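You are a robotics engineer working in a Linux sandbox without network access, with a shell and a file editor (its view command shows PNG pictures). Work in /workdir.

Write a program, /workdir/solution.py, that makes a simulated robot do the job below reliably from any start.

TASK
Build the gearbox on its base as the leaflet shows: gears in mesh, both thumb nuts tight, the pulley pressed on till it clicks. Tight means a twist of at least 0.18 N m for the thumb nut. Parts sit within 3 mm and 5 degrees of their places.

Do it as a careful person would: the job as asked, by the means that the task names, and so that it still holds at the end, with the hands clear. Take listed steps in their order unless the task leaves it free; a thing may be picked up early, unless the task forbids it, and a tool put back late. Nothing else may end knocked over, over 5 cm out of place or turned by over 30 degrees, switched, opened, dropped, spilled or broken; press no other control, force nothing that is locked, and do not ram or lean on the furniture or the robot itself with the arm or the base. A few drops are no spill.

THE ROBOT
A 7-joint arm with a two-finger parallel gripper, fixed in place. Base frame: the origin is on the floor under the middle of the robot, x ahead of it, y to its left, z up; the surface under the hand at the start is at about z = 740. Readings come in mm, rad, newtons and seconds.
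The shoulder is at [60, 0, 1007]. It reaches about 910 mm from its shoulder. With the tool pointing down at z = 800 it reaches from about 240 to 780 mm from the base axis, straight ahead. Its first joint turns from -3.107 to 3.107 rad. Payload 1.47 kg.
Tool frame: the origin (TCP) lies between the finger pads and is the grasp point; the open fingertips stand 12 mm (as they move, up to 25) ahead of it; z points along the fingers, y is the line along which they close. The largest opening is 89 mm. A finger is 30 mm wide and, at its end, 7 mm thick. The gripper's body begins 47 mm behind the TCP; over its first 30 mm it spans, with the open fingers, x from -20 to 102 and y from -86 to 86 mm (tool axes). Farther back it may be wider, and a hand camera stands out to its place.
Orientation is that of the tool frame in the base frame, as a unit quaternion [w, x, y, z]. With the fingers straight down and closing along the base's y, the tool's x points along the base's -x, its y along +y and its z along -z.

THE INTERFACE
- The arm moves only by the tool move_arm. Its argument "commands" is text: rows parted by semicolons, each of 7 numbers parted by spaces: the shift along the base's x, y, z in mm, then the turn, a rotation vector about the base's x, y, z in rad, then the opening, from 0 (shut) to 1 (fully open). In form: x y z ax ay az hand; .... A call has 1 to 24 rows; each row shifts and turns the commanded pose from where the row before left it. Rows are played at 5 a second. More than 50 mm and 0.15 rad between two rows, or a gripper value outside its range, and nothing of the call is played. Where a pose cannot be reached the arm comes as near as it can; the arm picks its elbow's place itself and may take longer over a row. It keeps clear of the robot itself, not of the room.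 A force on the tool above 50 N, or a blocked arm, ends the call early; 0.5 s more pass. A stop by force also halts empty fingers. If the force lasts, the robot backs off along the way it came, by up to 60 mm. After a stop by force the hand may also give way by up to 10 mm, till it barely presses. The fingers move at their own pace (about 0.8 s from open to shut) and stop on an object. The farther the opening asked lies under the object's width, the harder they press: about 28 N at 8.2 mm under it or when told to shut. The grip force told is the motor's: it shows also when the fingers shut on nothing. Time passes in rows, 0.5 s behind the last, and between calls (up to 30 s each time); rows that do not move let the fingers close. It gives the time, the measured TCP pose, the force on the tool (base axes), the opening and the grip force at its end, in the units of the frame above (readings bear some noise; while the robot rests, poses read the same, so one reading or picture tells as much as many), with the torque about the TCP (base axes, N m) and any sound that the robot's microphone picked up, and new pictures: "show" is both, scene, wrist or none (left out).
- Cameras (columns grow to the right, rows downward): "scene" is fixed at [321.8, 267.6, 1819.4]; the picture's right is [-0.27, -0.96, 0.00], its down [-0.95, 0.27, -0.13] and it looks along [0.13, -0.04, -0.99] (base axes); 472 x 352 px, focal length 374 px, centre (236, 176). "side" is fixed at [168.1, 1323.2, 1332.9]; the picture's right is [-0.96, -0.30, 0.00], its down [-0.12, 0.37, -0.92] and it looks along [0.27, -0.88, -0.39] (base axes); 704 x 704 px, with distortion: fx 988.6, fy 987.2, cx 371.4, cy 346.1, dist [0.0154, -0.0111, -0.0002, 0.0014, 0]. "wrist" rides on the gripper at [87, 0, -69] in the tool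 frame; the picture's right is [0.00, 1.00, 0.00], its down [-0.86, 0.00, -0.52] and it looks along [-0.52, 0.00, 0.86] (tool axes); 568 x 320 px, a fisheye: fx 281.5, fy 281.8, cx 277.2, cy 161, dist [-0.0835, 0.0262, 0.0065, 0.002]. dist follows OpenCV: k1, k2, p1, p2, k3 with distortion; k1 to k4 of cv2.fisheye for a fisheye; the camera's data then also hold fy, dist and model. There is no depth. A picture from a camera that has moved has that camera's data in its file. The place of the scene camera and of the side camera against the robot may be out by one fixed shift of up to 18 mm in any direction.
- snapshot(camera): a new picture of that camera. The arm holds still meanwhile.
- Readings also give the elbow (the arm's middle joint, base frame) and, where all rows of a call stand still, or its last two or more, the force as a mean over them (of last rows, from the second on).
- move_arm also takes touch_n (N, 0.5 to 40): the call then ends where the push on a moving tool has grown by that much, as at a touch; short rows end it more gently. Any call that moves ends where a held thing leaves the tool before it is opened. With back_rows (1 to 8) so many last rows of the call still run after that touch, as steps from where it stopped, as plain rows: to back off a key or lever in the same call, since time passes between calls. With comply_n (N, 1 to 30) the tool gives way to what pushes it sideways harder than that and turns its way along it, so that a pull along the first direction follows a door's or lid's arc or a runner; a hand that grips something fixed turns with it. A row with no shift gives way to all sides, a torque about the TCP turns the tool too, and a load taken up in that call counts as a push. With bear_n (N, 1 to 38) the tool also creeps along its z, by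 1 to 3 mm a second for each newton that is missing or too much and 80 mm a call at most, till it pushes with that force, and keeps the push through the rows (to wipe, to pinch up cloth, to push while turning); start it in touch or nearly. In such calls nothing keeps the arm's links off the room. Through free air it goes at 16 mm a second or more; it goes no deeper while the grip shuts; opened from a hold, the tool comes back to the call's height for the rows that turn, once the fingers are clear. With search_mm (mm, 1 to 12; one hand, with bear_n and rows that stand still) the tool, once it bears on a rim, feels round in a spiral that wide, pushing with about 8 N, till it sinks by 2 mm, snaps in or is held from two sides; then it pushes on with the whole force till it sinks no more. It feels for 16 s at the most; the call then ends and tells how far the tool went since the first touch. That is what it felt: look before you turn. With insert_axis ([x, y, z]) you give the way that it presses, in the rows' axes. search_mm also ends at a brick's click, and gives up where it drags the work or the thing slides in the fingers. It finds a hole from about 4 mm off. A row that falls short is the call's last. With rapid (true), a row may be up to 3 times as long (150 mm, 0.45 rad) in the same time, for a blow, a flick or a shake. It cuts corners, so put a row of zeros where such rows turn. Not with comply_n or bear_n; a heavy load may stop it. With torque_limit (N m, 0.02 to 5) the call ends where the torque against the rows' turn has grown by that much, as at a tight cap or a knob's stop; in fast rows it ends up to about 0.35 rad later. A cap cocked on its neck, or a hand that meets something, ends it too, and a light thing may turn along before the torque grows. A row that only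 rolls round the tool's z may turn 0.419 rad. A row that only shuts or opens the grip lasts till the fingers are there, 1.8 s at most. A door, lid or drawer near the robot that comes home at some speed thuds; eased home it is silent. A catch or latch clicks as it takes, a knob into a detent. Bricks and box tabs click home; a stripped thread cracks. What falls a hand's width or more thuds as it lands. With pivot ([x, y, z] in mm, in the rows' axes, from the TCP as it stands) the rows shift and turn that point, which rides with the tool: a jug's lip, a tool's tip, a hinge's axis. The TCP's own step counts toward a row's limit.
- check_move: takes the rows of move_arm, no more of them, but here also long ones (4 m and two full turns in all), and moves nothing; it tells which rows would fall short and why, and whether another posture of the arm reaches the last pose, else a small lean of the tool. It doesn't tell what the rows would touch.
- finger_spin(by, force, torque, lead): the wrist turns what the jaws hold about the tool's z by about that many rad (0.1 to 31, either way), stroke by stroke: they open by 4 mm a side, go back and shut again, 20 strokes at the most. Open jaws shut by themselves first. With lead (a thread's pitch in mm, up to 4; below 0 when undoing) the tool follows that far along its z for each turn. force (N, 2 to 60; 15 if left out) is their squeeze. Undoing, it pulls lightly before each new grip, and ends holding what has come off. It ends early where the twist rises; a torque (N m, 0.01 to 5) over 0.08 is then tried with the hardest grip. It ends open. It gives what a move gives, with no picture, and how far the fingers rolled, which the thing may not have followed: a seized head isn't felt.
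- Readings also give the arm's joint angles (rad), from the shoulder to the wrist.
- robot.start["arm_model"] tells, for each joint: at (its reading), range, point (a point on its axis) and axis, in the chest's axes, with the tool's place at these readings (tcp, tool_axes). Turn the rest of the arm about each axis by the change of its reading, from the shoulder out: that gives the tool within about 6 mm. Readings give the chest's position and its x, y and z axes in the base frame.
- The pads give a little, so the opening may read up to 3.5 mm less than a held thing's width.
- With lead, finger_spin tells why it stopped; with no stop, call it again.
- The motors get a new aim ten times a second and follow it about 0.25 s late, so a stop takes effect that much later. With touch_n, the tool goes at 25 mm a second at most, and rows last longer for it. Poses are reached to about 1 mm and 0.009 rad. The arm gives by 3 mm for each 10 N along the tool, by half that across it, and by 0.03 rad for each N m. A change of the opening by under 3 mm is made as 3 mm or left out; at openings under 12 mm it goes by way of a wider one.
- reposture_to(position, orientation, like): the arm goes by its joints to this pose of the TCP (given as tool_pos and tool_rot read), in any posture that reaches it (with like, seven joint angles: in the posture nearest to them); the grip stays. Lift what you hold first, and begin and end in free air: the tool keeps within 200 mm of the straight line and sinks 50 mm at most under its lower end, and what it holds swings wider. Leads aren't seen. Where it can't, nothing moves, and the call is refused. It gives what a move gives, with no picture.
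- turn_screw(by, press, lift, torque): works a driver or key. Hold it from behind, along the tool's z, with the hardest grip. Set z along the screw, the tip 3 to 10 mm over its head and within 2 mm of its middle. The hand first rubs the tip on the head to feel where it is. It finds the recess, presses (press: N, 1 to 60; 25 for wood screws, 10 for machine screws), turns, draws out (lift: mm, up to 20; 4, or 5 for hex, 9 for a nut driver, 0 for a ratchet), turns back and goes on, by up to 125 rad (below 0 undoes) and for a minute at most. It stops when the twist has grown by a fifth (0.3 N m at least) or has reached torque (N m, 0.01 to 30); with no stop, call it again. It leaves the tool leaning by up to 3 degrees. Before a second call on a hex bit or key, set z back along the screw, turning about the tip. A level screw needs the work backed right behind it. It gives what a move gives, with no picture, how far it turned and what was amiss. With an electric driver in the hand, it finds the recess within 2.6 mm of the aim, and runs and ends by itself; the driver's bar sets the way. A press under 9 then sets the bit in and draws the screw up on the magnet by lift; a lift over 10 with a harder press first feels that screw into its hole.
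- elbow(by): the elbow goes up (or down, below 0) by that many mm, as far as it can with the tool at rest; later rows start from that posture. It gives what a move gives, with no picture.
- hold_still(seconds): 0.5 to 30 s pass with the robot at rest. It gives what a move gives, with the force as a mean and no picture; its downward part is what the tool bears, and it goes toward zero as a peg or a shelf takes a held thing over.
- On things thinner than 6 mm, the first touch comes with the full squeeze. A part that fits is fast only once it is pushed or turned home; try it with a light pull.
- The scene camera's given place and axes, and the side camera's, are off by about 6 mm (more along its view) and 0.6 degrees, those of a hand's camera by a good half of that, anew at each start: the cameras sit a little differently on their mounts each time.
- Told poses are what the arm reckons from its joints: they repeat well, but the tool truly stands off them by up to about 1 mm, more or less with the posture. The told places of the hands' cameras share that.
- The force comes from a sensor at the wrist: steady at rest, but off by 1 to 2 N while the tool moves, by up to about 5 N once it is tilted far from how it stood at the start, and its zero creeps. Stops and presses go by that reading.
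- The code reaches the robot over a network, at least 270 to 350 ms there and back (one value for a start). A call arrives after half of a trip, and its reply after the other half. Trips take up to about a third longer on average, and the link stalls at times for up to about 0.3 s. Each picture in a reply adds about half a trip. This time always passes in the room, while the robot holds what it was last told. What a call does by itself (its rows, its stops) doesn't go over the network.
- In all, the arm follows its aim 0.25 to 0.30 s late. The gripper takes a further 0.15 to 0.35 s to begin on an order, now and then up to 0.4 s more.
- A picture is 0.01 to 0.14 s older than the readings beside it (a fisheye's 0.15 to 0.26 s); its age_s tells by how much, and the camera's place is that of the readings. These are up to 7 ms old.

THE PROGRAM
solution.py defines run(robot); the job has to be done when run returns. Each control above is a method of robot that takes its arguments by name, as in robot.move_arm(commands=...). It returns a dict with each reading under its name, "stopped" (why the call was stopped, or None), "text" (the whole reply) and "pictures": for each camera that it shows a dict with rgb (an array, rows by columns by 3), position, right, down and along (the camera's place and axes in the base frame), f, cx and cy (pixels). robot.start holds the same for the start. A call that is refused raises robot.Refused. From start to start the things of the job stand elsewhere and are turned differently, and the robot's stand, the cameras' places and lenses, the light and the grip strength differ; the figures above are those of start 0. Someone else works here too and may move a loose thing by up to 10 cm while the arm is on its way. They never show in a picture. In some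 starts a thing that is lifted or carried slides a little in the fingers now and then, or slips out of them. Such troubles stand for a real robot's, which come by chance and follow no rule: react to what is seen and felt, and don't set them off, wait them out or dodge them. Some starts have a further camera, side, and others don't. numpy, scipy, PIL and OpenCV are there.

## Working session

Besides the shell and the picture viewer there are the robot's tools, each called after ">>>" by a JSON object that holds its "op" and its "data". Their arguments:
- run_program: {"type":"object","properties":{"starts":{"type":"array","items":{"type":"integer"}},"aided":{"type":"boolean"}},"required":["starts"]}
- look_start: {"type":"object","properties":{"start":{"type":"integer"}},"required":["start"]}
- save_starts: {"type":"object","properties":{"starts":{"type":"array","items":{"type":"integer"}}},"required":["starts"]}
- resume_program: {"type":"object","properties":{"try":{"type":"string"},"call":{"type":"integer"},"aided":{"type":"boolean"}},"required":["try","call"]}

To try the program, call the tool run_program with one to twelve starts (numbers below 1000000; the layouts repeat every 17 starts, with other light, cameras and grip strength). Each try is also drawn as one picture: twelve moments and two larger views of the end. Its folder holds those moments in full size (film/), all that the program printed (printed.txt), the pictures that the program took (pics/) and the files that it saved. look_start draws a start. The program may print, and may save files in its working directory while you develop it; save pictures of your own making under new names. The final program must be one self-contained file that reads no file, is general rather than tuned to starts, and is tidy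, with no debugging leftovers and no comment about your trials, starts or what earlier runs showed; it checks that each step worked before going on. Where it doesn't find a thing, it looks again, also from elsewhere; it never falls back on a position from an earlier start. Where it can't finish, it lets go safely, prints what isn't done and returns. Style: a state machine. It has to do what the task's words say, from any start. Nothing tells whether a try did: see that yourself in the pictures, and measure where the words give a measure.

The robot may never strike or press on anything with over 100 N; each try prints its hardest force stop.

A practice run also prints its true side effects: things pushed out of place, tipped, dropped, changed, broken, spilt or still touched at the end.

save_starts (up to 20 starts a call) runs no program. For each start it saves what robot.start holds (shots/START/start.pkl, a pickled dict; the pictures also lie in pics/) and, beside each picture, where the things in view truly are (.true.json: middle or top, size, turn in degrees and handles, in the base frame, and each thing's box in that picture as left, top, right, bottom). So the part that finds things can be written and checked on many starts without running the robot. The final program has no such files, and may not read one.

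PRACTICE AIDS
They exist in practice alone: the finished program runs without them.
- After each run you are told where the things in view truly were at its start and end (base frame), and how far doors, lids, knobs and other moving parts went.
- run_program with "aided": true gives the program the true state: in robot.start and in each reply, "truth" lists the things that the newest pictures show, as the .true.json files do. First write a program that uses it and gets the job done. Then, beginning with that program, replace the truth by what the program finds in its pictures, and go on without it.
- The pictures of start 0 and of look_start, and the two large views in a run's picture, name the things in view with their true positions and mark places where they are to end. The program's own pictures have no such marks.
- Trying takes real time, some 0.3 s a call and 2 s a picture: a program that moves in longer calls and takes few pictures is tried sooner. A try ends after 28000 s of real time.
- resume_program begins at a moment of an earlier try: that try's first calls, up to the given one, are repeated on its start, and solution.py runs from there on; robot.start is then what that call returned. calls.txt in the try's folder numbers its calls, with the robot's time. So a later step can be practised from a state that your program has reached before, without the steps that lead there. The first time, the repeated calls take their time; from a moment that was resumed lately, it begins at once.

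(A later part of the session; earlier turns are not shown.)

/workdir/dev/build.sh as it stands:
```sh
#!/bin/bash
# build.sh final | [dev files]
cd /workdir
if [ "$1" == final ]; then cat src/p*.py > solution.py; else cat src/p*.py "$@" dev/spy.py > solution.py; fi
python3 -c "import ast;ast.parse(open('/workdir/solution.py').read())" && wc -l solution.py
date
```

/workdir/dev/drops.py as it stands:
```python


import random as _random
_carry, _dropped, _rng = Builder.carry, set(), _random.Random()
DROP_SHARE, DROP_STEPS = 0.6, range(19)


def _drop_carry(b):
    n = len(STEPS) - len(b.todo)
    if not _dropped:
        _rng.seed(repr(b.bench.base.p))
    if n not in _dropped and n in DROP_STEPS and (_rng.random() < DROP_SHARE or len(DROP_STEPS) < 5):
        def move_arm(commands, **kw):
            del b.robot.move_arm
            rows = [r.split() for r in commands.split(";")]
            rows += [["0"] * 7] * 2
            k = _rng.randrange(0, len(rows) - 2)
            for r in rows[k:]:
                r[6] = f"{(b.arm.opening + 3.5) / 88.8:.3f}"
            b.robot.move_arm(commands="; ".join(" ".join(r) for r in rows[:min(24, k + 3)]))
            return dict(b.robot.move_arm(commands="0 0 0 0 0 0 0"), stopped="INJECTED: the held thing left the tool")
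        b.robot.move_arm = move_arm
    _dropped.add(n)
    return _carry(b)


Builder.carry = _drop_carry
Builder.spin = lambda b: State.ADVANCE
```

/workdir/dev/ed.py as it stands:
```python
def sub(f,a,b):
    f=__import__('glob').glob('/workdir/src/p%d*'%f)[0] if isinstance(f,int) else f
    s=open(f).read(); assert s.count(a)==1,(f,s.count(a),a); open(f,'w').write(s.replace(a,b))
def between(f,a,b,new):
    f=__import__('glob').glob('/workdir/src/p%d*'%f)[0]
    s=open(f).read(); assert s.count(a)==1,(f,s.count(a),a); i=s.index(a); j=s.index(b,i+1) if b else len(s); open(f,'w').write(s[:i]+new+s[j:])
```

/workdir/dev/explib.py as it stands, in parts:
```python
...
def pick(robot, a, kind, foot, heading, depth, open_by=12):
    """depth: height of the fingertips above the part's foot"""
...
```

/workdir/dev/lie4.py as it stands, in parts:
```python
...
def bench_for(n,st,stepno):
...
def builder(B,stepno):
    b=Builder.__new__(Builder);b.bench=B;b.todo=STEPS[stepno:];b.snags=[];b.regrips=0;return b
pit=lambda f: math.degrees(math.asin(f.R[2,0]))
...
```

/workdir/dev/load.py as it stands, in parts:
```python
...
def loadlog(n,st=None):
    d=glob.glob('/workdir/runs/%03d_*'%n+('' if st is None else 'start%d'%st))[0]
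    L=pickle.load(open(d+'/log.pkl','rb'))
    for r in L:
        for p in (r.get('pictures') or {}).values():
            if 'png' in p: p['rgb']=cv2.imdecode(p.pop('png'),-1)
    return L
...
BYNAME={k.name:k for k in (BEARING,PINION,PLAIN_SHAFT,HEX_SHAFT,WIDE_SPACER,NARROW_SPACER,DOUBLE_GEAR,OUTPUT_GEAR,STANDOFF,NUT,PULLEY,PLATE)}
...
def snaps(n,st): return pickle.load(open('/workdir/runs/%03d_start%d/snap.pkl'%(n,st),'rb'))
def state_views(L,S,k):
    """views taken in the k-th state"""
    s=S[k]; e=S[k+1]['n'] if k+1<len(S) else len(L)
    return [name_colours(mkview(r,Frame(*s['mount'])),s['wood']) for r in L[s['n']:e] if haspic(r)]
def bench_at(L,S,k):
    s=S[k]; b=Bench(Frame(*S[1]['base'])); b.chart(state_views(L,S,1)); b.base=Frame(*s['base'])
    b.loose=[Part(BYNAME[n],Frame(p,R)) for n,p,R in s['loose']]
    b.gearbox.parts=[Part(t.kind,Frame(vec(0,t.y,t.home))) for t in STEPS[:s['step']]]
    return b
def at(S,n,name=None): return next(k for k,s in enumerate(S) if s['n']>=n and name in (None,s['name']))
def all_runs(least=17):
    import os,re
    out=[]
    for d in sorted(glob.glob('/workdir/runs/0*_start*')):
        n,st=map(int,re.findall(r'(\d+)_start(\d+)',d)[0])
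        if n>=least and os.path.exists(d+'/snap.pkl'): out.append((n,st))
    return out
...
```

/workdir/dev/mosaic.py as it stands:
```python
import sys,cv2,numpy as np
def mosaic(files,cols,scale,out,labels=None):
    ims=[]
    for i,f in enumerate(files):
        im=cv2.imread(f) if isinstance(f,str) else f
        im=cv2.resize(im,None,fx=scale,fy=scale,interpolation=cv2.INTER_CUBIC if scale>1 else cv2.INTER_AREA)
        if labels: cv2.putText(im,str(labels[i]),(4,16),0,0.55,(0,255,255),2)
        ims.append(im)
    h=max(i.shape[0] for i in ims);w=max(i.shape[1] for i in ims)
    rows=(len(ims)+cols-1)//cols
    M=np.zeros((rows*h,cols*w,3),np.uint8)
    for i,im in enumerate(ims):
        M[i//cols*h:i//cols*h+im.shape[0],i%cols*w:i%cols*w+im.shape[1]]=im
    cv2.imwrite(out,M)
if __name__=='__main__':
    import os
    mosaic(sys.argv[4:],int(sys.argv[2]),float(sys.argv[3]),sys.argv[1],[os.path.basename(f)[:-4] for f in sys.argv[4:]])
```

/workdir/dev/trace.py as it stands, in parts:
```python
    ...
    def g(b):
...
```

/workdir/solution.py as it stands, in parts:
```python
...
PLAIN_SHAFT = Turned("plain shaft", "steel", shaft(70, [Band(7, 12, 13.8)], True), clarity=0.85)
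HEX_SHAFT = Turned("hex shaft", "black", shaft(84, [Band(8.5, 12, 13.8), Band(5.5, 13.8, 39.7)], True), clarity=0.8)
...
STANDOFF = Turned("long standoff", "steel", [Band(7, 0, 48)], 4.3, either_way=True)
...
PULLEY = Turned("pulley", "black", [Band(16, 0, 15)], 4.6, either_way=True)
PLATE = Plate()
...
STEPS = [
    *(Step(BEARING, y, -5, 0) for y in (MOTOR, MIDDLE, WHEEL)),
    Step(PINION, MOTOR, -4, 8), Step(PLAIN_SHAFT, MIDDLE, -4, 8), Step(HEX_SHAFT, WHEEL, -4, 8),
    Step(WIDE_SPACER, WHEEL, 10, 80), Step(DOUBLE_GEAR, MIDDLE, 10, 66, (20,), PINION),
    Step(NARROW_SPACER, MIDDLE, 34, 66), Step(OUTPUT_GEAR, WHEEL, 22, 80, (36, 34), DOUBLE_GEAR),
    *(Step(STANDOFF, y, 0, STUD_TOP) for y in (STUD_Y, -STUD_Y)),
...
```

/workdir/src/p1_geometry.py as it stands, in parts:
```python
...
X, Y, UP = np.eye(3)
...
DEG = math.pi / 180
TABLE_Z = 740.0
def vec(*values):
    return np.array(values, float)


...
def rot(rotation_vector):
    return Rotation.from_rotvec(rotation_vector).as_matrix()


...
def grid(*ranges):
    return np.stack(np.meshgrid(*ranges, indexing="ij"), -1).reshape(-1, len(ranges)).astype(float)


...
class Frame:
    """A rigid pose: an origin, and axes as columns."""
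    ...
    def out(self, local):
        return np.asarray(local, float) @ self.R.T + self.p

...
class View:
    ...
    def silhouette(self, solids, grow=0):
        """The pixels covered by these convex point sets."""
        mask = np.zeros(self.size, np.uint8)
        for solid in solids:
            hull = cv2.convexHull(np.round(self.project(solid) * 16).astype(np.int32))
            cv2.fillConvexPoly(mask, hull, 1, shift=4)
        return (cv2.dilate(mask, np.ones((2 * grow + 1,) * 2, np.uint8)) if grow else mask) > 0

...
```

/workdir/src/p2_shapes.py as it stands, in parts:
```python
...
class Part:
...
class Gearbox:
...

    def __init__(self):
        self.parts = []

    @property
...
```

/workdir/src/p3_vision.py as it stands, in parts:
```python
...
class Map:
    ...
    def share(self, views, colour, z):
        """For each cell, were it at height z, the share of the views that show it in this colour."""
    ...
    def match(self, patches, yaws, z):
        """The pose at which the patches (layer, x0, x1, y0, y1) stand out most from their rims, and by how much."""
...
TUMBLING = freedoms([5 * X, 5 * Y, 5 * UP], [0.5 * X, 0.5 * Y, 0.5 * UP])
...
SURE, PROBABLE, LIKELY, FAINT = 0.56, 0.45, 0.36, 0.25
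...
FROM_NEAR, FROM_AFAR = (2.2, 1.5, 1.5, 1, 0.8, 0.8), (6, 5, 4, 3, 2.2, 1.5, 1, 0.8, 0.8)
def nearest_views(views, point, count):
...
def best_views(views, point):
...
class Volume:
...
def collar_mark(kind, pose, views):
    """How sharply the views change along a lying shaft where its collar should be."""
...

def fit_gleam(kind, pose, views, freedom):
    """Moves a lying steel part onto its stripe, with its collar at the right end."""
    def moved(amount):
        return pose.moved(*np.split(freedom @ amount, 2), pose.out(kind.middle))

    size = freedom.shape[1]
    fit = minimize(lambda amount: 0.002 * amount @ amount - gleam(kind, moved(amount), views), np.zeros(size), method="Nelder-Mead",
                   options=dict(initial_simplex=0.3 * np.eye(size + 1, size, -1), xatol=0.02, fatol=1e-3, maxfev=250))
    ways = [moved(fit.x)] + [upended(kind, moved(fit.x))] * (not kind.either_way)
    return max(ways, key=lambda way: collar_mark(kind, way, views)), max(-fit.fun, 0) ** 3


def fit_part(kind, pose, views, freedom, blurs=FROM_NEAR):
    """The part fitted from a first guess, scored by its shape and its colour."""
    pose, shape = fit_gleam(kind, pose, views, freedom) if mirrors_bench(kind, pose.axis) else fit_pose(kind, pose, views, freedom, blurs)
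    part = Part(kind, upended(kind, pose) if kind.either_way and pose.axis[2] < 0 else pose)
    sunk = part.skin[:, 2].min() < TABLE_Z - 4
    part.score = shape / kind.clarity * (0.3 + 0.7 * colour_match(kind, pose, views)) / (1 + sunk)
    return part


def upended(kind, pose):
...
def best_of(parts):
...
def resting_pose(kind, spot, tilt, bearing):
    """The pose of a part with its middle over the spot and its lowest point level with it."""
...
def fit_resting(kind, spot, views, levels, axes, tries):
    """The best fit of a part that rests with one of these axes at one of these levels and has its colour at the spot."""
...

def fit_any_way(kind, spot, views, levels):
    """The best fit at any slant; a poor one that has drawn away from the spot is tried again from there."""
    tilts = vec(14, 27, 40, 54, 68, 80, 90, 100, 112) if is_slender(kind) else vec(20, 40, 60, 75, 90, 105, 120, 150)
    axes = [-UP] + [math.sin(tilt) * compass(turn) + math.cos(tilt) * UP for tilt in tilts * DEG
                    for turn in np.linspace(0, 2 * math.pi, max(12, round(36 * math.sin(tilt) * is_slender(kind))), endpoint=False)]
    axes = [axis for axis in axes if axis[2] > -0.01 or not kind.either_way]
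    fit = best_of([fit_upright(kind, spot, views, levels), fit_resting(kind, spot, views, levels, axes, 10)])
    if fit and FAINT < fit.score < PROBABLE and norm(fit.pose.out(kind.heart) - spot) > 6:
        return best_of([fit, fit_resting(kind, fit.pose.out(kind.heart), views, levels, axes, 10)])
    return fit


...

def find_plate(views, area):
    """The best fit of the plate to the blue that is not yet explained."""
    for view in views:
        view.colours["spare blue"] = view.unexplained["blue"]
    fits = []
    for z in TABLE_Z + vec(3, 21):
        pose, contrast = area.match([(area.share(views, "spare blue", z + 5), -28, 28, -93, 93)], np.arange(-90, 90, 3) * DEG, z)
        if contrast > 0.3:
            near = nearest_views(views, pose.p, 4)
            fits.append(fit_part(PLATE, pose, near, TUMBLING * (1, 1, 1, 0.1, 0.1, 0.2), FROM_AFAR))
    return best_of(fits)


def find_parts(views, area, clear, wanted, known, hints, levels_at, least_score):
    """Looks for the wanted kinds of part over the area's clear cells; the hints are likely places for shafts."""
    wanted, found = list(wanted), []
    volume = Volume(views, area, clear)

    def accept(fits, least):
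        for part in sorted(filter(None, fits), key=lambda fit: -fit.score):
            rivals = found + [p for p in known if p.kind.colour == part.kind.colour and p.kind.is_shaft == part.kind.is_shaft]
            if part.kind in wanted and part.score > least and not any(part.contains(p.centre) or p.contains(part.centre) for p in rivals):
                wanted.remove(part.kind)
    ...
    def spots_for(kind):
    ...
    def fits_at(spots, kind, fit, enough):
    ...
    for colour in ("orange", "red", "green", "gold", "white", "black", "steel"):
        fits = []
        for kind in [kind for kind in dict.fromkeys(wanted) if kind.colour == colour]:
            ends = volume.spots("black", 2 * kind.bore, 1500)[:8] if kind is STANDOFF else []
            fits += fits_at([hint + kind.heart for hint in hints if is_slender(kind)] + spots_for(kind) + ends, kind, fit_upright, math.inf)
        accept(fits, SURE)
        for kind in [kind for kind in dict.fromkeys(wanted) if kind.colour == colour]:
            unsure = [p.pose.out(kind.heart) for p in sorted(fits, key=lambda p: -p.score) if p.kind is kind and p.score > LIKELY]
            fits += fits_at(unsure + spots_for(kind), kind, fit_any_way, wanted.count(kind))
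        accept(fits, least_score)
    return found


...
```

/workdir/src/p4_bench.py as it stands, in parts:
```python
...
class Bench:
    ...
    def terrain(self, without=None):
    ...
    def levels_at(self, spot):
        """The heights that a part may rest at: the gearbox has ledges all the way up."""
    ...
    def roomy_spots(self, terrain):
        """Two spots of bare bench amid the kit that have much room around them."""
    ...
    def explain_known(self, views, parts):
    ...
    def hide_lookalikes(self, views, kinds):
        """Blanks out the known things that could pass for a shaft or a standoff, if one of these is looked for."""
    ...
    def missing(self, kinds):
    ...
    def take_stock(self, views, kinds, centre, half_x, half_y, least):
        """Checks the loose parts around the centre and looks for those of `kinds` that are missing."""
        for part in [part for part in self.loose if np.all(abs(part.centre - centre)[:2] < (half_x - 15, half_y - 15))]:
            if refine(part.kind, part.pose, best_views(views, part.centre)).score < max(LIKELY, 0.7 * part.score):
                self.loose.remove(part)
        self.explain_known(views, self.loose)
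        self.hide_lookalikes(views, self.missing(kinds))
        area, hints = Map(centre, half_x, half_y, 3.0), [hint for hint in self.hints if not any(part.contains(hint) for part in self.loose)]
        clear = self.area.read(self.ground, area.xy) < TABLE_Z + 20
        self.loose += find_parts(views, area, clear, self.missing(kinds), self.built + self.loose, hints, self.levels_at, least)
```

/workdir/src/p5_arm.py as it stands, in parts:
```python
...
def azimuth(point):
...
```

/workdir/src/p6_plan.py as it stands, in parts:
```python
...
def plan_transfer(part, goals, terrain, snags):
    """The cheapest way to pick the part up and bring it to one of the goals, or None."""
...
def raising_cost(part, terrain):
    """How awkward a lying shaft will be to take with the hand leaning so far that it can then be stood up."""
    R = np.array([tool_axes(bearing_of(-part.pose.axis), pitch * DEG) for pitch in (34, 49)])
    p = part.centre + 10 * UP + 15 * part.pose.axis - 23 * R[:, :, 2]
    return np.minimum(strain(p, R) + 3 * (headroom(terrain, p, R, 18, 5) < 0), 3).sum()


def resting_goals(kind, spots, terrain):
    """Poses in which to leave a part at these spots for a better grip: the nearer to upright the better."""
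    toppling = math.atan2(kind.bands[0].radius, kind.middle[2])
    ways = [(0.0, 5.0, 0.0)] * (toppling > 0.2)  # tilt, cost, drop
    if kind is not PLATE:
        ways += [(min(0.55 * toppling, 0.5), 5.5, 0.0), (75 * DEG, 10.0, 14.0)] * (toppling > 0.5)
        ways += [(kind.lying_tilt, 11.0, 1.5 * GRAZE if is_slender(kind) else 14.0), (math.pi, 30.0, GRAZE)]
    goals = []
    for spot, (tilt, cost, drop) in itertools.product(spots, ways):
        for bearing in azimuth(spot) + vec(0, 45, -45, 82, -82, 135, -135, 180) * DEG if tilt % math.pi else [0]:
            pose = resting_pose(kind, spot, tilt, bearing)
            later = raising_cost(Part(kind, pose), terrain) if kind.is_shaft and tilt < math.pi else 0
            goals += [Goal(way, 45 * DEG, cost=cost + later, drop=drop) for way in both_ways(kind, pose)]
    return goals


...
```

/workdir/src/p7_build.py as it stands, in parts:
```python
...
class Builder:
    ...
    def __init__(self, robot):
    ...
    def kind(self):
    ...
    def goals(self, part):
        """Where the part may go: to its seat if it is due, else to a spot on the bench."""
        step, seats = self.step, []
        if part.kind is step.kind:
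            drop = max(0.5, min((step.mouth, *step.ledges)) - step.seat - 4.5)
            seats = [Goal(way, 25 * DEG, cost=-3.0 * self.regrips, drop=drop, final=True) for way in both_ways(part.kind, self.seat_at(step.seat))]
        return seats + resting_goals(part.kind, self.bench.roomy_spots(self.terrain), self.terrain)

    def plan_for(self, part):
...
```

View /workdir/view/a.png

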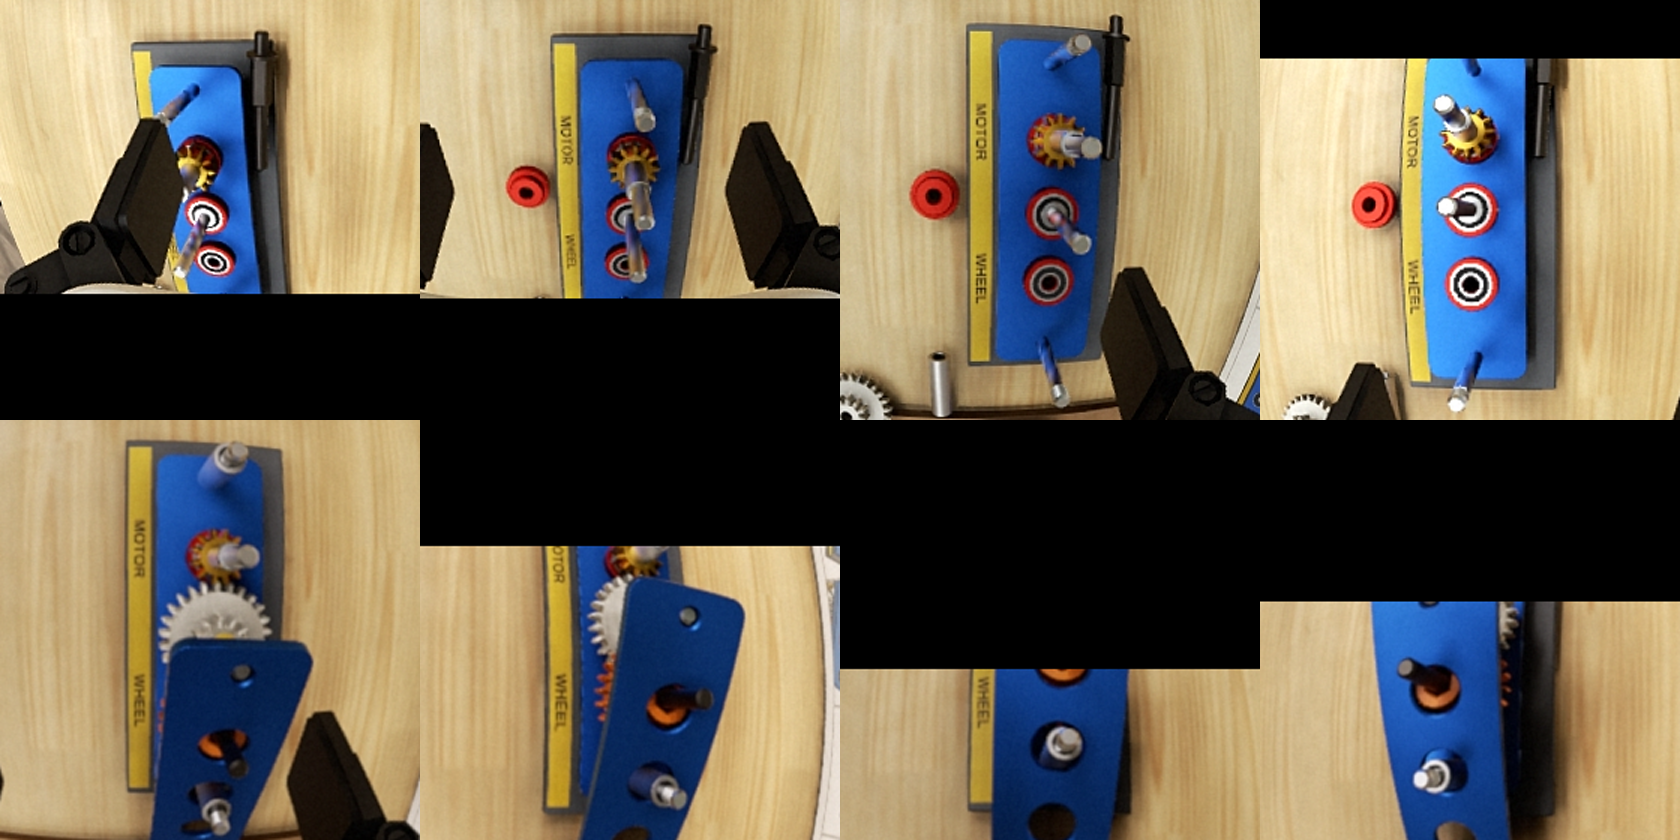

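```bash
cd /workdir/dev && export OMP_NUM_THREADS=1 OPENBLAS_NUM_THREADS=1 && cat > e1.py <<'E'
from ed import *
between(3,"def fit_gleam(","def fit_part(",'''def climb(merit, kind, pose, views, freedom):
    """The pose nearby that has the greatest merit, and that merit."""
    def moved(amount):
        return pose.moved(*np.split(freedom @ amount, 2), pose.out(kind.middle))

    size = freedom.shape[1]
    fit = minimize(lambda amount: 0.002 * amount @ amount - merit(kind, moved(amount), views), np.zeros(size), method="Nelder-Mead",
                   options=dict(initial_simplex=0.3 * np.eye(size + 1, size, -1), xatol=0.02, fatol=1e-3, maxfev=250))
    return moved(fit.x), -fit.fun


def fit_gleam(kind, pose, views, freedom):
    """Moves a lying steel part onto its stripe, with its collar at the right end."""
    pose, merit = climb(gleam, kind, pose, views, freedom)
    ways = [pose] + [upended(kind, pose)] * (not kind.either_way)
    return max(ways, key=lambda way: collar_mark(kind, way, views)), max(merit, 0) ** 3


''')
between(3,"def find_plate(","def find_parts(",'''def coverage(kind, pose, views):
    """How much unexplained colour the part's silhouette takes in, less what it takes in of other colours."""
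    gain = 0
    for view in views:
        body = view.silhouette([pose.out(solid) for solid in kind.solids]) & view.free
        gain += np.count_nonzero(body & view.unexplained[kind.colour]) - np.count_nonzero(body & ~view.colours[kind.colour])
    return gain / 20000


def find_plate(views, area):
    """The best fit of the plate, level or else aslant, to the blue that is not yet explained."""
    for view in views:
        view.colours["spare blue"] = view.unexplained["blue"]
    guesses = [area.match([(area.share(views, "spare blue", z + 5), -28, 28, -93, 93)], np.arange(-90, 90, 3) * DEG, z)
               for z in TABLE_Z + vec(3, 21, 50, 80)]
    fits = []
    for aslant in (False, True):
        for pose in (pose for pose, contrast in guesses if contrast > 0.1):
            near = nearest_views(views, pose.p, 5)
            for reach in (20, 8) * aslant:
                pose, _ = climb(coverage, PLATE, pose, near, TUMBLING * (reach, reach, reach, 1, 1, 1))
            fits.append(fit_part(PLATE, pose, near, TUMBLING * (1, 1, 1, 0.1, 0.1, 0.2), FROM_AFAR))
        if fits and best_of(fits).score > SURE:
            break
    return best_of(fits)


''')
sub(3,'''def find_parts(views, area, clear, wanted, known, hints, levels_at, least_score):
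    """Looks for the wanted kinds of part over the area's clear cells; the hints are likely places for shafts."""''','''def find_parts(views, area, clear, wanted, known, hints, nooks, levels_at, least_score):
    """Looks for the wanted kinds of part over the area's clear cells.

    The hints are likely places for shafts to stand; in the nooks, black and steel do not stand out by their colour.
    """''')
sub(3,"fits += fits_at(unsure + spots_for(kind), kind, fit_any_way, wanted.count(kind))","fits += fits_at(unsure + spots_for(kind) + nooks * (colour in (\"black\", \"steel\")), kind, fit_any_way, wanted.count(kind))")
sub(2,"\n    def __init__(self):\n        self.parts = []","    dark_ledge = np.vstack([grid([37], (-70, -23, 23, 70), [-5]), grid([0], (-100, 100), [-5])])\n\n    def __init__(self):\n        self.parts = []")
sub(4,"        self.loose += find_parts(views, area, clear, self.missing(kinds), self.built + self.loose, hints, self.levels_at, least)","        nooks = list(self.base.out(self.gearbox.dark_ledge))\n        self.loose += find_parts(views, area, clear, self.missing(kinds), self.built + self.loose, hints, nooks, self.levels_at, least)")
E
python3 e1.py; time python3 det2.py 29/187 29/188
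```

```text
29/187 #48 flange:0.64 #94 flange:0.68 #127 pinion:0.56 #174 plain :0.67 #208 hex sh:0.60
29/188 #62 flange:0.75 #103 pinion:0.64 #201 wide s:0.67 #247 narrow:0.74 #319 bearin:0.78 #340 bearin:0.64
real	1m40.485s
user	1m52.997s
sys	0m0.943s
```

```bash
cd /workdir/dev && export OMP_NUM_THREADS=1 OPENBLAS_NUM_THREADS=1 && cat lie4.py | head -30; cat > t1.py <<'E'
from lie4 import *
for n,st,c in ((29,187,208),(29,188,340),(29,193,None)):
    L=loadlog(n,st);S=snaps(n,st)
    k=at(S,c,'search') if c else [k for k,s in enumerate(S) if s['name']=='search'][-1]
    V=state_views(L,S,k);B=bench_at(L,S,k);s=S[k]
    for p in B.loose: p.score=.6
    old=list(B.loose)
    B.take_stock(V,[t.kind for t in STEPS[s['step']:]],np.mean([v.camera.p for v in V],0),150,150,PROBABLE)
    b=builder(B,s['step']);b.terrain=B.terrain()
    for p in B.loose:
        if p not in old:
            pl=b.plan_for(p)
            print(st,p.kind.name,p.centre,p.pose.tilt/DEG,pl and (pl.cost,pl.grip.width,pit(pl.pick.tool),pit(pl.place.tool),pl.place.goal.final))
E
python3 t1.py
cat > t2.py <<'E'
from load import *
from multiprocessing import Pool
def job(a):
    n,st=a;cv2.setNumThreads(1);S=snaps(n,st);L=loadlog(n,st);o=f'{n}/{st}'
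    ks=[k for k,s in enumerate(S[:-1]) if s['name'] in('search','survey')]
    B=bench_at(L,S,ks[0])
    for k in ks[::2][:4]:
        s=S[k];V=state_views(L,S,k)
        B.base=Frame(*s['base']);B.loose=[Part(BYNAME[n],Frame(p,R),0.6) for n,p,R in s['loose']]
        B.gearbox.parts=[Part(t.kind,Frame(vec(0,t.y,t.home))) for t in STEPS[:s['step']]]
        B.explain_known(V,B.loose);B.hide_lookalikes(V,[HEX_SHAFT]);o+=f" #{s['n']}"
        for kind in (HEX_SHAFT,PLAIN_SHAFT,STANDOFF,PULLEY):
            f=best_of(fit_any_way(kind,sp,best_views(V,sp),B.levels_at(sp)) for sp in B.base.out(B.gearbox.dark_ledge) if len(best_views(V,sp))>1)
            o+=f' {f.score:.2f}' if f else ' -'
    return o
for r in Pool(2).imap(job,all_runs(29)+all_runs(26)[:4]): print(r,flush=True)
E
time timeout 450 python3 t2.py
```

```text
# random lying shafts on recorded benches: how many transfers till the seat?
from lie1 import *
from multiprocessing import Pool
def bench_for(n,st,stepno):
    f=f'cache/b{n}_{st}.pkl'
    S=snaps(n,st)
    if not os.path.exists(f):
        b,V=first_survey(n,st);B=Bench(b);B.chart(V)
        pickle.dump((b.p,B.ground.astype(np.float32),B.boards,B.cloths),open(f,'wb'))
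    p,g,bo,cl=pickle.load(open(f,'rb'))
    s=next(s for s in S if s['step']==stepno and s['name']=='choose')
    B=Bench(Frame(p));B.base=Frame(*s['base']);B.ground=g;B.boards=bo;B.cloths=cl
    B.loose=[Part(BYNAME[n],Frame(p,R)) for n,p,R in s['loose']]
    B.gearbox.parts=[Part(t.kind,Frame(vec(0,t.y,t.home))) for t in STEPS[:stepno]]
    return B
def builder(B,stepno):
    b=Builder.__new__(Builder);b.bench=B;b.todo=STEPS[stepno:];b.snags=[];b.regrips=0;return b
pit=lambda f: math.degrees(math.asin(f.R[2,0]))
def job(a):
    n,st,stepno=a;rng=np.random.default_rng(st*31+stepno)
    B=bench_for(n,st,stepno);kind=STEPS[stepno].kind;old=next((p for p in B.loose if p.kind is kind),None)
    if old is None: return f'{st} no {kind.name}'
    B.loose.remove(old);t=B.terrain()
    while True:
        spot=B.base.p+(old.centre-B.base.p)*rng.random()+rng.normal(0,45,3);spot[2]=t.area.read(t.heights,spot)
        part=Part(kind,resting_pose(kind,spot,kind.lying_tilt,rng.random()*6.283))
        if spot[2]<753 and t.gaps(part.skin,1).min()>-0.1: break
    o=f'{st} {kind.name[:5]} base{B.base.p[:2].round()} at{(spot-B.base.p).round()} f{bearing_of(-part.pose.axis)/DEG:.0f}:';t0=time.time()
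    b=builder(B,stepno)
    for k in range(4):
187 hex shaft [623.89 239.82 757.64] 93.74764497476605 (np.float64(16.358648136638937), 8, 3.747644974766058, 3.747644974766058, False)
188 bearing plate [634.04  -6.99 792.72] 24.642450246775823 (np.float64(1.95530057271238), 56, 14.642227120219593, -9.999999999999948, True)
193 bearing plate [ 568.26 -179.15  763.51] 0.5417959286169046 (np.float64(8.062114695875254), 56, 0.08660657222478724, 7.016709298534876e-15, False)
Still running in the background as job /tmp/bash_jobs.1000/2c7860a5f823 (pid 9849).
```

```bash
tail -n 12 /tmp/bash_jobs.1000/2c7860a5f823/stdout; tail -3 /tmp/bash_jobs.1000/2c7860a5f823/stderr; pkill -f t2.py
```

```text
    if old is None: return f'{st} no {kind.name}'
    B.loose.remove(old);t=B.terrain()
    while True:
        spot=B.base.p+(old.centre-B.base.p)*rng.random()+rng.normal(0,45,3);spot[2]=t.area.read(t.heights,spot)
        part=Part(kind,resting_pose(kind,spot,kind.lying_tilt,rng.random()*6.283))
        if spot[2]<753 and t.gaps(part.skin,1).min()>-0.1: break
    o=f'{st} {kind.name[:5]} base{B.base.p[:2].round()} at{(spot-B.base.p).round()} f{bearing_of(-part.pose.axis)/DEG:.0f}:';t0=time.time()
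    b=builder(B,stepno)
    for k in range(4):
187 hex shaft [623.89 239.82 757.64] 93.74764497476605 (np.float64(16.358648136638937), 8, 3.747644974766058, 3.747644974766058, False)
188 bearing plate [634.04  -6.99 792.72] 24.642450246775823 (np.float64(1.95530057271238), 56, 14.642227120219593, -9.999999999999948, True)
193 bearing plate [ 568.26 -179.15  763.51] 0.5417959286169046 (np.float64(8.062114695875254), 56, 0.08660657222478724, 7.016709298534876e-15, False)
real	7m30.030s
user	0m0.649s
sys	0m0.152s
```

```bash
cd /workdir/dev && export OMP_NUM_THREADS=1 OPENBLAS_NUM_THREADS=1 && sed -i 's/ks\[::2\]\[:4\]/ks[st%len(ks):][:1]/; s/all_runs(29)+all_runs(26)\[:4\]/all_runs(29)/' t2.py && sed -i "s/o+=f' {f.score:.2f}' if f else ' -'/o+=f' {f.score:.2f}' if f else ' -';o+=f'({time.process_time():.0f})'/" t2.py && time timeout 500 python3 t2.py
```

```text
29/187 #243 0.57(117) 0.50(184) 0.43(235) 0.42(253)
29/188 #62 0.41(75) 0.57(113) 0.43(154) 0.28(161)
29/189 #330 0.44(272) 0.49(334) 0.44(387) 0.58(401)
29/190 #429 0.27(338) 0.30(370) 0.39(393) 0.24(403)
real	8m20.029s
user	0m0.595s
sys	0m0.136s
```

```bash
cd /workdir/dev && pkill -f t2.py; export OMP_NUM_THREADS=1 OPENBLAS_NUM_THREADS=1 && cat > e1.py <<'E'
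from ed import *
sub(3,"def fit_any_way(",'''def fit_lying(kind, spot, views, levels):
    return fit_resting(kind, spot, views, levels, [rot(UP * turn * DEG) @ rot(Y * kind.lying_tilt) @ UP for turn in range(0, 360, 10)], 3)


def fit_any_way(''')
sub(3,'''            fits += fits_at(unsure + spots_for(kind) + nooks * (colour in ("black", "steel")), kind, fit_any_way, wanted.count(kind))
        accept(fits, least_score)
''','''            fits += fits_at(unsure + spots_for(kind), kind, fit_any_way, wanted.count(kind))
        accept(fits, least_score)
    accept([fit for kind in (HEX_SHAFT, PLAIN_SHAFT, STANDOFF) if kind in wanted for fit in fits_at(nooks, kind, fit_lying, 2)], least_score + 0.06)
''')
E
python3 e1.py; sed -i 's/fit_any_way/fit_lying/; s/,PULLEY):/):/; s/ks\[st%len(ks):\]\[:1\]/ks[:1]+ks[st%len(ks):][:1]/' t2.py; sed -i "s/o+=f' {f.score:.2f}' if f else ' -'/o+=f' {f.score:.2f}'+(f'{B.base.into(f.centre).round()}T{f.pose.tilt\/DEG:.0f}' if f.score>.36 else '') if f else ' -'/" t2.py; time timeout 400 python3 t2.py
```

```text
29/187 #15 0.39[   4. -102.  -16.]T94(17) 0.50[ 42. -24. -14.]T90(26) 0.35(33) #243 0.58[39. 70. -5.]T94(45) 0.49[ 41. -11. -14.]T91(54) 0.42[ -5. 100. -16.]T90(62)
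29/188 #15 0.38[39. 64. -8.]T102(17) 0.54[ 41. -10. -15.]T90(25) 0.40[ 40. -78. -15.]T90(32) #62 0.40[ 38. -54. -10.]T85(40) 0.57[ 40. -74. -13.]T89(46) 0.37[ -6.  99. -15.]T90(52)
29/189 #15 0.40[   3. -101.  -16.]T94(69) 0.43[ 41. -27. -14.]T90(78) 0.39[ 40. -79. -15.]T90(85) #330 0.44[ 40. -63. -12.]T91(96) 0.48[ 41.  68. -16.]T93(104) 0.41[ 40.  53. -15.]T90(111)
29/190 #17 0.38[ 39.  64. -12.]T93(78) 0.50[ 42. -23. -15.]T88(87) 0.37[ 40. -79. -15.]T90(95) #429 0.26(104) 0.17(111) 0.33(117)
29/192 #15 0.38[40. 64. -8.]T101(128) 0.51[ 40. -67. -15.]T92(137) 0.38[ 39. -78. -15.]T90(144) #15 0.38[40. 64. -8.]T101(157) 0.51[ 40. -67. -15.]T92(165) 0.38[ 39. -78. -15.]T90(172)
29/193 #15 0.37[ 38.  63. -11.]T84(132) 0.49[ 40.  68. -15.]T89(141) 0.39[ 39. -77. -15.]T90(148) #97 0.30(159) 0.43[ 40.  17. -16.]T93(166) 0.44[ 39.  35. -15.]T90(173)
real	2m57.852s
user	5m43.063s
sys	0m2.108s
```

```bash
cd /workdir/dev && export OMP_NUM_THREADS=1 OPENBLAS_NUM_THREADS=1 && cat > e1.py <<'E'
from ed import *
sub(3,'''    accept([fit for kind in (HEX_SHAFT, PLAIN_SHAFT, STANDOFF) if kind in wanted for fit in fits_at(nooks, kind, fit_lying, 2)], least_score + 0.06)
''','''    if HEX_SHAFT in wanted:
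        accept(fits_at(nooks, HEX_SHAFT, fit_lying, 2), (PROBABLE + SURE) / 2)
''')
sub(3,"in the nooks, black and steel do not stand out by their colour.","in the nooks, the black shaft does not stand out by its colour.")
E
python3 e1.py; cat cache/drop0.txt | grep -E "NONE|LOOP|NOPLACE"
```

```text
107/2 flange base585 at[-85.  83. -16.] T180 f-33: [c27 w28 0,-0 T180] [c27 w28 -0,-0 T180] [c27 w28 -0,-0 T180] [c27 w28 -0,-0 T180] [c27 w28 -0,-0 T180] LOOP 8s
130/4 plain  base585 at[ 16. 124. -16.] T93 f25: NONE 4s
130/15 flange base585 at[ 38. 483. -15.] T180 f33: [c29 w28 15,15 T180] [c28 w28 -0,-0 T180] [c28 w28 -0,-0 T180] [c28 w28 -0,-0 T180] [c28 w28 -0,-0 T180] LOOP 8s
141/15 flange base585 at[-60. 162.  -5.] T180 f28: [c27 w28 -0,-0 T180] [c27 w28 -0,-0 T180] [c27 w28 -0,-0 T180] [c27 w28 -0,-0 T180] [c27 w28 -0,-0 T180] LOOP 8s
155/4 plain  base635 at[162. 275. -17.] T93 f102: NONE 3s
111/15 flange base535 at[-12. 132. -16.] T180 f-47: [c30 w28 -30,-30 T180] [c28 w28 -15,-15 T180] [c28 w28 -0,-0 T180] [c28 w28 -0,-0 T180] [c28 w28 -0,-0 T180] LOOP 12s
111/17 thumb  base535 at[-106.  237.   -4.] T180 f-157: [c27 w28 0,-0 T180] [c27 w28 -15,-15 T180] [c27 w28 -15,-15 T180] [c27 w28 -15,-15 T180] [c27 w28 -15,-15 T180] LOOP 8s
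115/15 flange base585 at[-96.  50. -16.] T180 f74: [c27 w28 -0,-0 T180] [c28 w28 -0,-0 T180] [c28 w28 -0,-0 T180] [c28 w28 -0,-0 T180] [c28 w28 -0,-0 T180] LOOP 13s
133/2 flange base585 at[ -8. 151.  -5.] T180 f141: [c28 w28 -0,-0 T180] [c27 w28 -0,-0 T180] [c27 w28 -0,-0 T180] [c27 w28 -0,-0 T180] [c27 w28 -0,-0 T180] LOOP 10s
133/11 long s base585 at[ -58. -133.  -15.] T90 f27: NONE 5s
151/2 flange base535 at[ 75.  36. -16.] T180 f45: [c27 w28 -0,-0 T180] [c28 w28 -0,-0 T180] [c28 w28 -0,-0 T180] [c28 w28 -0,-0 T180] [c28 w28 -0,-0 T180] LOOP 9s
160/2 flange base634 at[-79. 267.  -5.] T180 f-70: [c27 w28 0,-0 T180] [c27 w28 -0,-0 T180] [c27 w28 -0,-0 T180] [c27 w28 -0,-0 T180] [c27 w28 -0,-0 T180] LOOP 11s
160/8 narrow base634 at[-56. -43. -15.] T90 f56: NONE 2s
160/11 long s base635 at[  56. -104.  -15.] T90 f-134: [c14 w14 0,0 T90] [c12 w14 0,0 T90] [c12 w14 0,0 T90] [c12 w14 0,0 T90] [c12 w14 0,0 T90] LOOP 31s
160/15 flange base635 at[-24. 260.  -5.] T180 f52: [c27 w28 -0,-0 T180] [c27 w28 -0,-0 T180] [c27 w28 -0,-0 T180] [c27 w28 -0,-0 T180] [c27 w28 -0,-0 T180] LOOP 10s
161/8 narrow base635 at[  16. -161.   -4.] T90 f-39: NONE 2s
163/15 flange base585 at[-105.   33.  -17.] T180 f-170: [c28 w28 0,-0 T180] [c27 w28 -0,-0 T180] [c27 w28 -0,-0 T180] [c27 w28 -0,-0 T180] [c27 w28 -0,-0 T180] LOOP 9s
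163/17 thumb  base585 at[-100.  298.   -5.] T180 f37: [c26 w28 -0,-0 T180] [c27 w28 -0,-0 T180] [c27 w28 -0,-0 T180] [c27 w28 -0,-0 T180] [c27 w28 -0,-0 T180] LOOP 8s
165/2 flange base635 at[-111.  332.   -5.] T180 f144: [c27 w28 -0,-0 T180] [c27 w28 -0,-0 T180] [c27 w28 -0,-0 T180] [c27 w28 -0,-0 T180] [c27 w28 -0,-0 T180] LOOP 9s
165/5 hex sh base635 at[ 57.  24. -16.] T94 f-94: NONE 3s
169/4 plain  base485 at[102.  62. -17.] T93 f89: NONE 4s
169/15 flange base485 at[-66.   2. -16.] T180 f98: NONE 1s
170/2 flange base585 at[-153.  190.   -5.] T180 f-55: [c27 w28 0,-0 T180] [c27 w28 -0,-0 T180] [c27 w28 -0,-0 T180] [c27 w28 -0,-0 T180] [c27 w28 -0,-0 T180] LOOP 9s
170/17 thumb  base585 at[-14. 332.  -4.] T180 f122: [c27 w28 -15,-15 T180] [c27 w28 -0,-0 T180] [c27 w28 -0,-0 T180] [c27 w28 -0,-0 T180] [c27 w28 -0,-0 T180] LOOP 7s
173/2 flange base635 at[-95. 280.  -5.] T180 f-178: [c27 w28 -0,-0 T180] [c27 w28 -0,-0 T180] [c27 w28 -0,-0 T180] [c27 w28 -0,-0 T180] [c27 w28 -0,-0 T180] LOOP 8s
173/15 flange base635 at[-86. 263.  -5.] T180 f58: [c27 w28 -0,-0 T180] [c27 w28 -0,-0 T180] [c27 w28 -0,-0 T180] [c27 w28 -0,-0 T180] [c27 w28 -0,-0 T180] LOOP 8s
176/4 plain  base585 at[ 88. 101. -16.] T93 f92: NONE 4s
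176/15 flange base585 at[-31. 224.  -5.] T180 f-16: [c27 w28 0,-0 T180] [c28 w28 -0,-0 T180] [c28 w28 -0,-0 T180] [c28 w28 -0,-0 T180] [c28 w28 -0,-0 T180] LOOP 7s
```

```bash
cd /workdir/dev && export OMP_NUM_THREADS=1 OPENBLAS_NUM_THREADS=1 && cat > e1.py <<'E'
from ed import *
sub(7,"cost=-3.0 * self.regrips, ","")
sub(7,"self.bench.roomy_spots(self.terrain), self.terrain)","self.bench.roomy_spots(self.terrain), self.terrain, 1 + min(self.regrips, 3) / 2)")
sub(6,"def resting_goals(kind, spots, terrain):","def resting_goals(kind, spots, terrain, reluctance):")
sub(6,"cost=cost + later","cost=reluctance * cost + later")
E
python3 e1.py; time python3 drop0.py 0 107/2 130/15 111/17 160/11 163/17 170/2 176/15 130/4 155/4 133/11 160/8 161/8 165/5 169/4 169/15 176/4 107/4 107/5 107/3 111/4 111/5
```

```text
107/2 flange base585 at[-85.  83. -16.] T180 f-33: [c22 w28 60,-30 T90] [c12 w28 -30,31 T29] [c2 w28 0,0 T0] 8s
107/3 pinion base585 at[-86. 161.  -0.] T101 f-74: [c9 w27 55,-45 T0] 3s
107/4 plain  base585 at[ 50. 103. -16.] T93 f-71: [c21 w8 -3,-3 T93] [c11 w8 48,-45 T0] 11s
107/5 hex sh base585 at[ 82.  93. -16.] T94 f116: [c9 w11 49,-45 T0] 4s
130/4 plain  base585 at[ 16. 124. -16.] T93 f25: NONE 8s
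130/15 flange base585 at[ 38. 483. -15.] T180 f33: [c22 w28 60,-30 T90] [c9 w28 59,-30 T0] 3s
155/4 plain  base635 at[162. 275. -17.] T93 f102: NONE 4s
111/4 plain  base535 at[-35. 153.  -5.] T93 f-44: [c19 w8 -3,-3 T93] [c12 w8 62,-30 T0] 10s
111/5 hex sh base535 at[106. 103. -15.] T94 f49: [c15 w8 33,-60 T0] 5s
111/17 thumb  base535 at[-106.  237.   -4.] T180 f-157: [c21 w28 60,-30 T90] [c8 w28 59,-30 T0] 4s
133/11 long s base585 at[ -58. -133.  -15.] T90 f27: [c15 w14 44,-45 T0] 10s
160/8 narrow base634 at[-56. -43. -15.] T90 f56: NONE 3s
160/11 long s base635 at[  56. -104.  -15.] T90 f-134: [c13 w14 0,0 T90] [c18 w14 0,0 T90] [c23 w14 0,0 T90] [c29 w14 0,0 T90] [c29 w14 0,0 T90] LOOP 51s
161/8 narrow base635 at[  16. -161.   -4.] T90 f-39: NONE 3s
163/17 thumb  base585 at[-100.  298.   -5.] T180 f37: [c21 w28 60,-30 T90] [c8 w28 -45,45 T0] 5s
165/5 hex sh base635 at[ 57.  24. -16.] T94 f-94: NONE 6s
169/4 plain  base485 at[102.  62. -17.] T93 f89: NONE 8s
169/15 flange base485 at[-66.   2. -16.] T180 f98: NONE 2s
170/2 flange base585 at[-153.  190.   -5.] T180 f-55: [c21 w28 -30,59 T90] [c12 w28 -15,46 T29] [c2 w28 0,0 T0] 6s
176/4 plain  base585 at[ 88. 101. -16.] T93 f92: NONE 7s
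176/15 flange base585 at[-31. 224.  -5.] T180 f-16: [c22 w28 60,-30 T90] [c9 w28 59,-30 T0] 4s
real	1m25.692s
user	2m41.711s
sys	0m0.691s
```

```bash
cd /workdir/dev && export OMP_NUM_THREADS=1 OPENBLAS_NUM_THREADS=1 && cat > t1.py <<'E'
from lie4 import *
n=[n for n,s in all_runs(24) if s==160][0]
B=bench_for(n,160,11);B.loose=[p for p in B.loose if p.kind is not STANDOFF];b=builder(B,11);b.terrain=B.terrain()
print(B.base.p,B.roomy_spots(b.terrain))
for sp in B.roomy_spots(b.terrain):
  for be in (0,45,-45,82):
    part=Part(STANDOFF,resting_pose(STANDOFF,sp,math.pi/2,azimuth(sp)+be*DEG))
    G=b.goals(part)
    o=[]
    for gs in ([g for g in G if g.final],[g for g in G if not g.final and abs(g.pose.tilt-1.57)>1]):
        p=gs and plan_transfer(part,gs,b.terrain,[])
        o.append((len(gs),p and (round(p.cost),round(pit(p.pick.tool)),round(pit(p.place.tool)))))
    print(be,o)
E
python3 t1.py
```

```text
[634.81 -29.36 762.35] (array([514.81, -29.36, 740.  ]), array([514.81,  30.64, 740.  ]))
0 [(2, None), (6, None)]
45 [(2, (11, -30, 60)), (6, (14, -29, 60))]
-45 [(2, (10, -30, 60)), (6, (12, -30, 60))]
82 [(2, (9, 60, -30)), (6, (12, -30, 60))]
0 [(2, None), (6, None)]
45 [(2, (10, -30, 60)), (6, (12, -30, 60))]
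-45 [(2, (12, 44, -45)), (6, (14, -29, 60))]
82 [(2, (9, 60, -30)), (6, (12, -30, 60))]
```

```bash
cd /workdir/dev && export OMP_NUM_THREADS=1 OPENBLAS_NUM_THREADS=1 && cat > e1.py <<'E'
from ed import *
sub(6,"if kind.is_shaft and tilt < math.pi else 0","if 1 < tilt < 2 else 0")
sub(6,"How awkward a lying shaft will","How awkward a lying part will")
E
python3 e1.py; time python3 drop0.py 0 107/2 130/15 111/17 160/11 163/17 170/2 176/15 160/2 160/15 165/2 173/2 173/15; cd ..; cp -r src bak/src_h; dev/build.sh dev/trace.py dev/drops.py
```

```text
107/2 flange base585 at[-85.  83. -16.] T180 f-33: [c25 w28 60,-30 T90] [c12 w28 -30,31 T29] [c2 w28 0,0 T0] 5s
130/15 flange base585 at[ 38. 483. -15.] T180 f33: [c24 w28 60,-30 T90] [c9 w28 59,-30 T0] 2s
111/17 thumb  base535 at[-106.  237.   -4.] T180 f-157: [c26 w28 60,-30 T90] [c8 w28 59,-30 T0] 3s
160/2 flange base634 at[-79. 267.  -5.] T180 f-70: [c24 w28 60,-30 T90] [c12 w28 -30,31 T29] [c2 w28 0,0 T0] 7s
160/11 long s base635 at[  56. -104.  -15.] T90 f-134: [c13 w14 -29,60 T180] 5s
160/15 flange base635 at[-24. 260.  -5.] T180 f52: [c24 w28 60,-30 T90] [c8 w28 -45,45 T0] 2s
163/17 thumb  base585 at[-100.  298.   -5.] T180 f37: [c23 w28 60,-30 T90] [c8 w28 59,-30 T0] 3s
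165/2 flange base635 at[-111.  332.   -5.] T180 f144: [c24 w28 60,-30 T90] [c12 w28 -30,31 T29] [c2 w28 0,0 T0] 5s
170/2 flange base585 at[-153.  190.   -5.] T180 f-55: [c23 w28 -30,59 T90] [c12 w28 -15,46 T29] [c2 w28 0,0 T0] 3s
173/2 flange base635 at[-95. 280.  -5.] T180 f-178: [c23 w28 60,-30 T90] [c12 w28 -30,31 T29] [c2 w28 0,0 T0] 5s
173/15 flange base635 at[-86. 263.  -5.] T180 f58: [c23 w28 60,-30 T90] [c8 w28 -45,45 T0] 2s
176/15 flange base585 at[-31. 224.  -5.] T180 f-16: [c24 w28 60,-30 T90] [c9 w28 -45,45 T0] 3s
2246 solution.py
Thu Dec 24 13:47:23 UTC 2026
real	0m23.684s
user	0m45.489s
sys	0m0.341s
```

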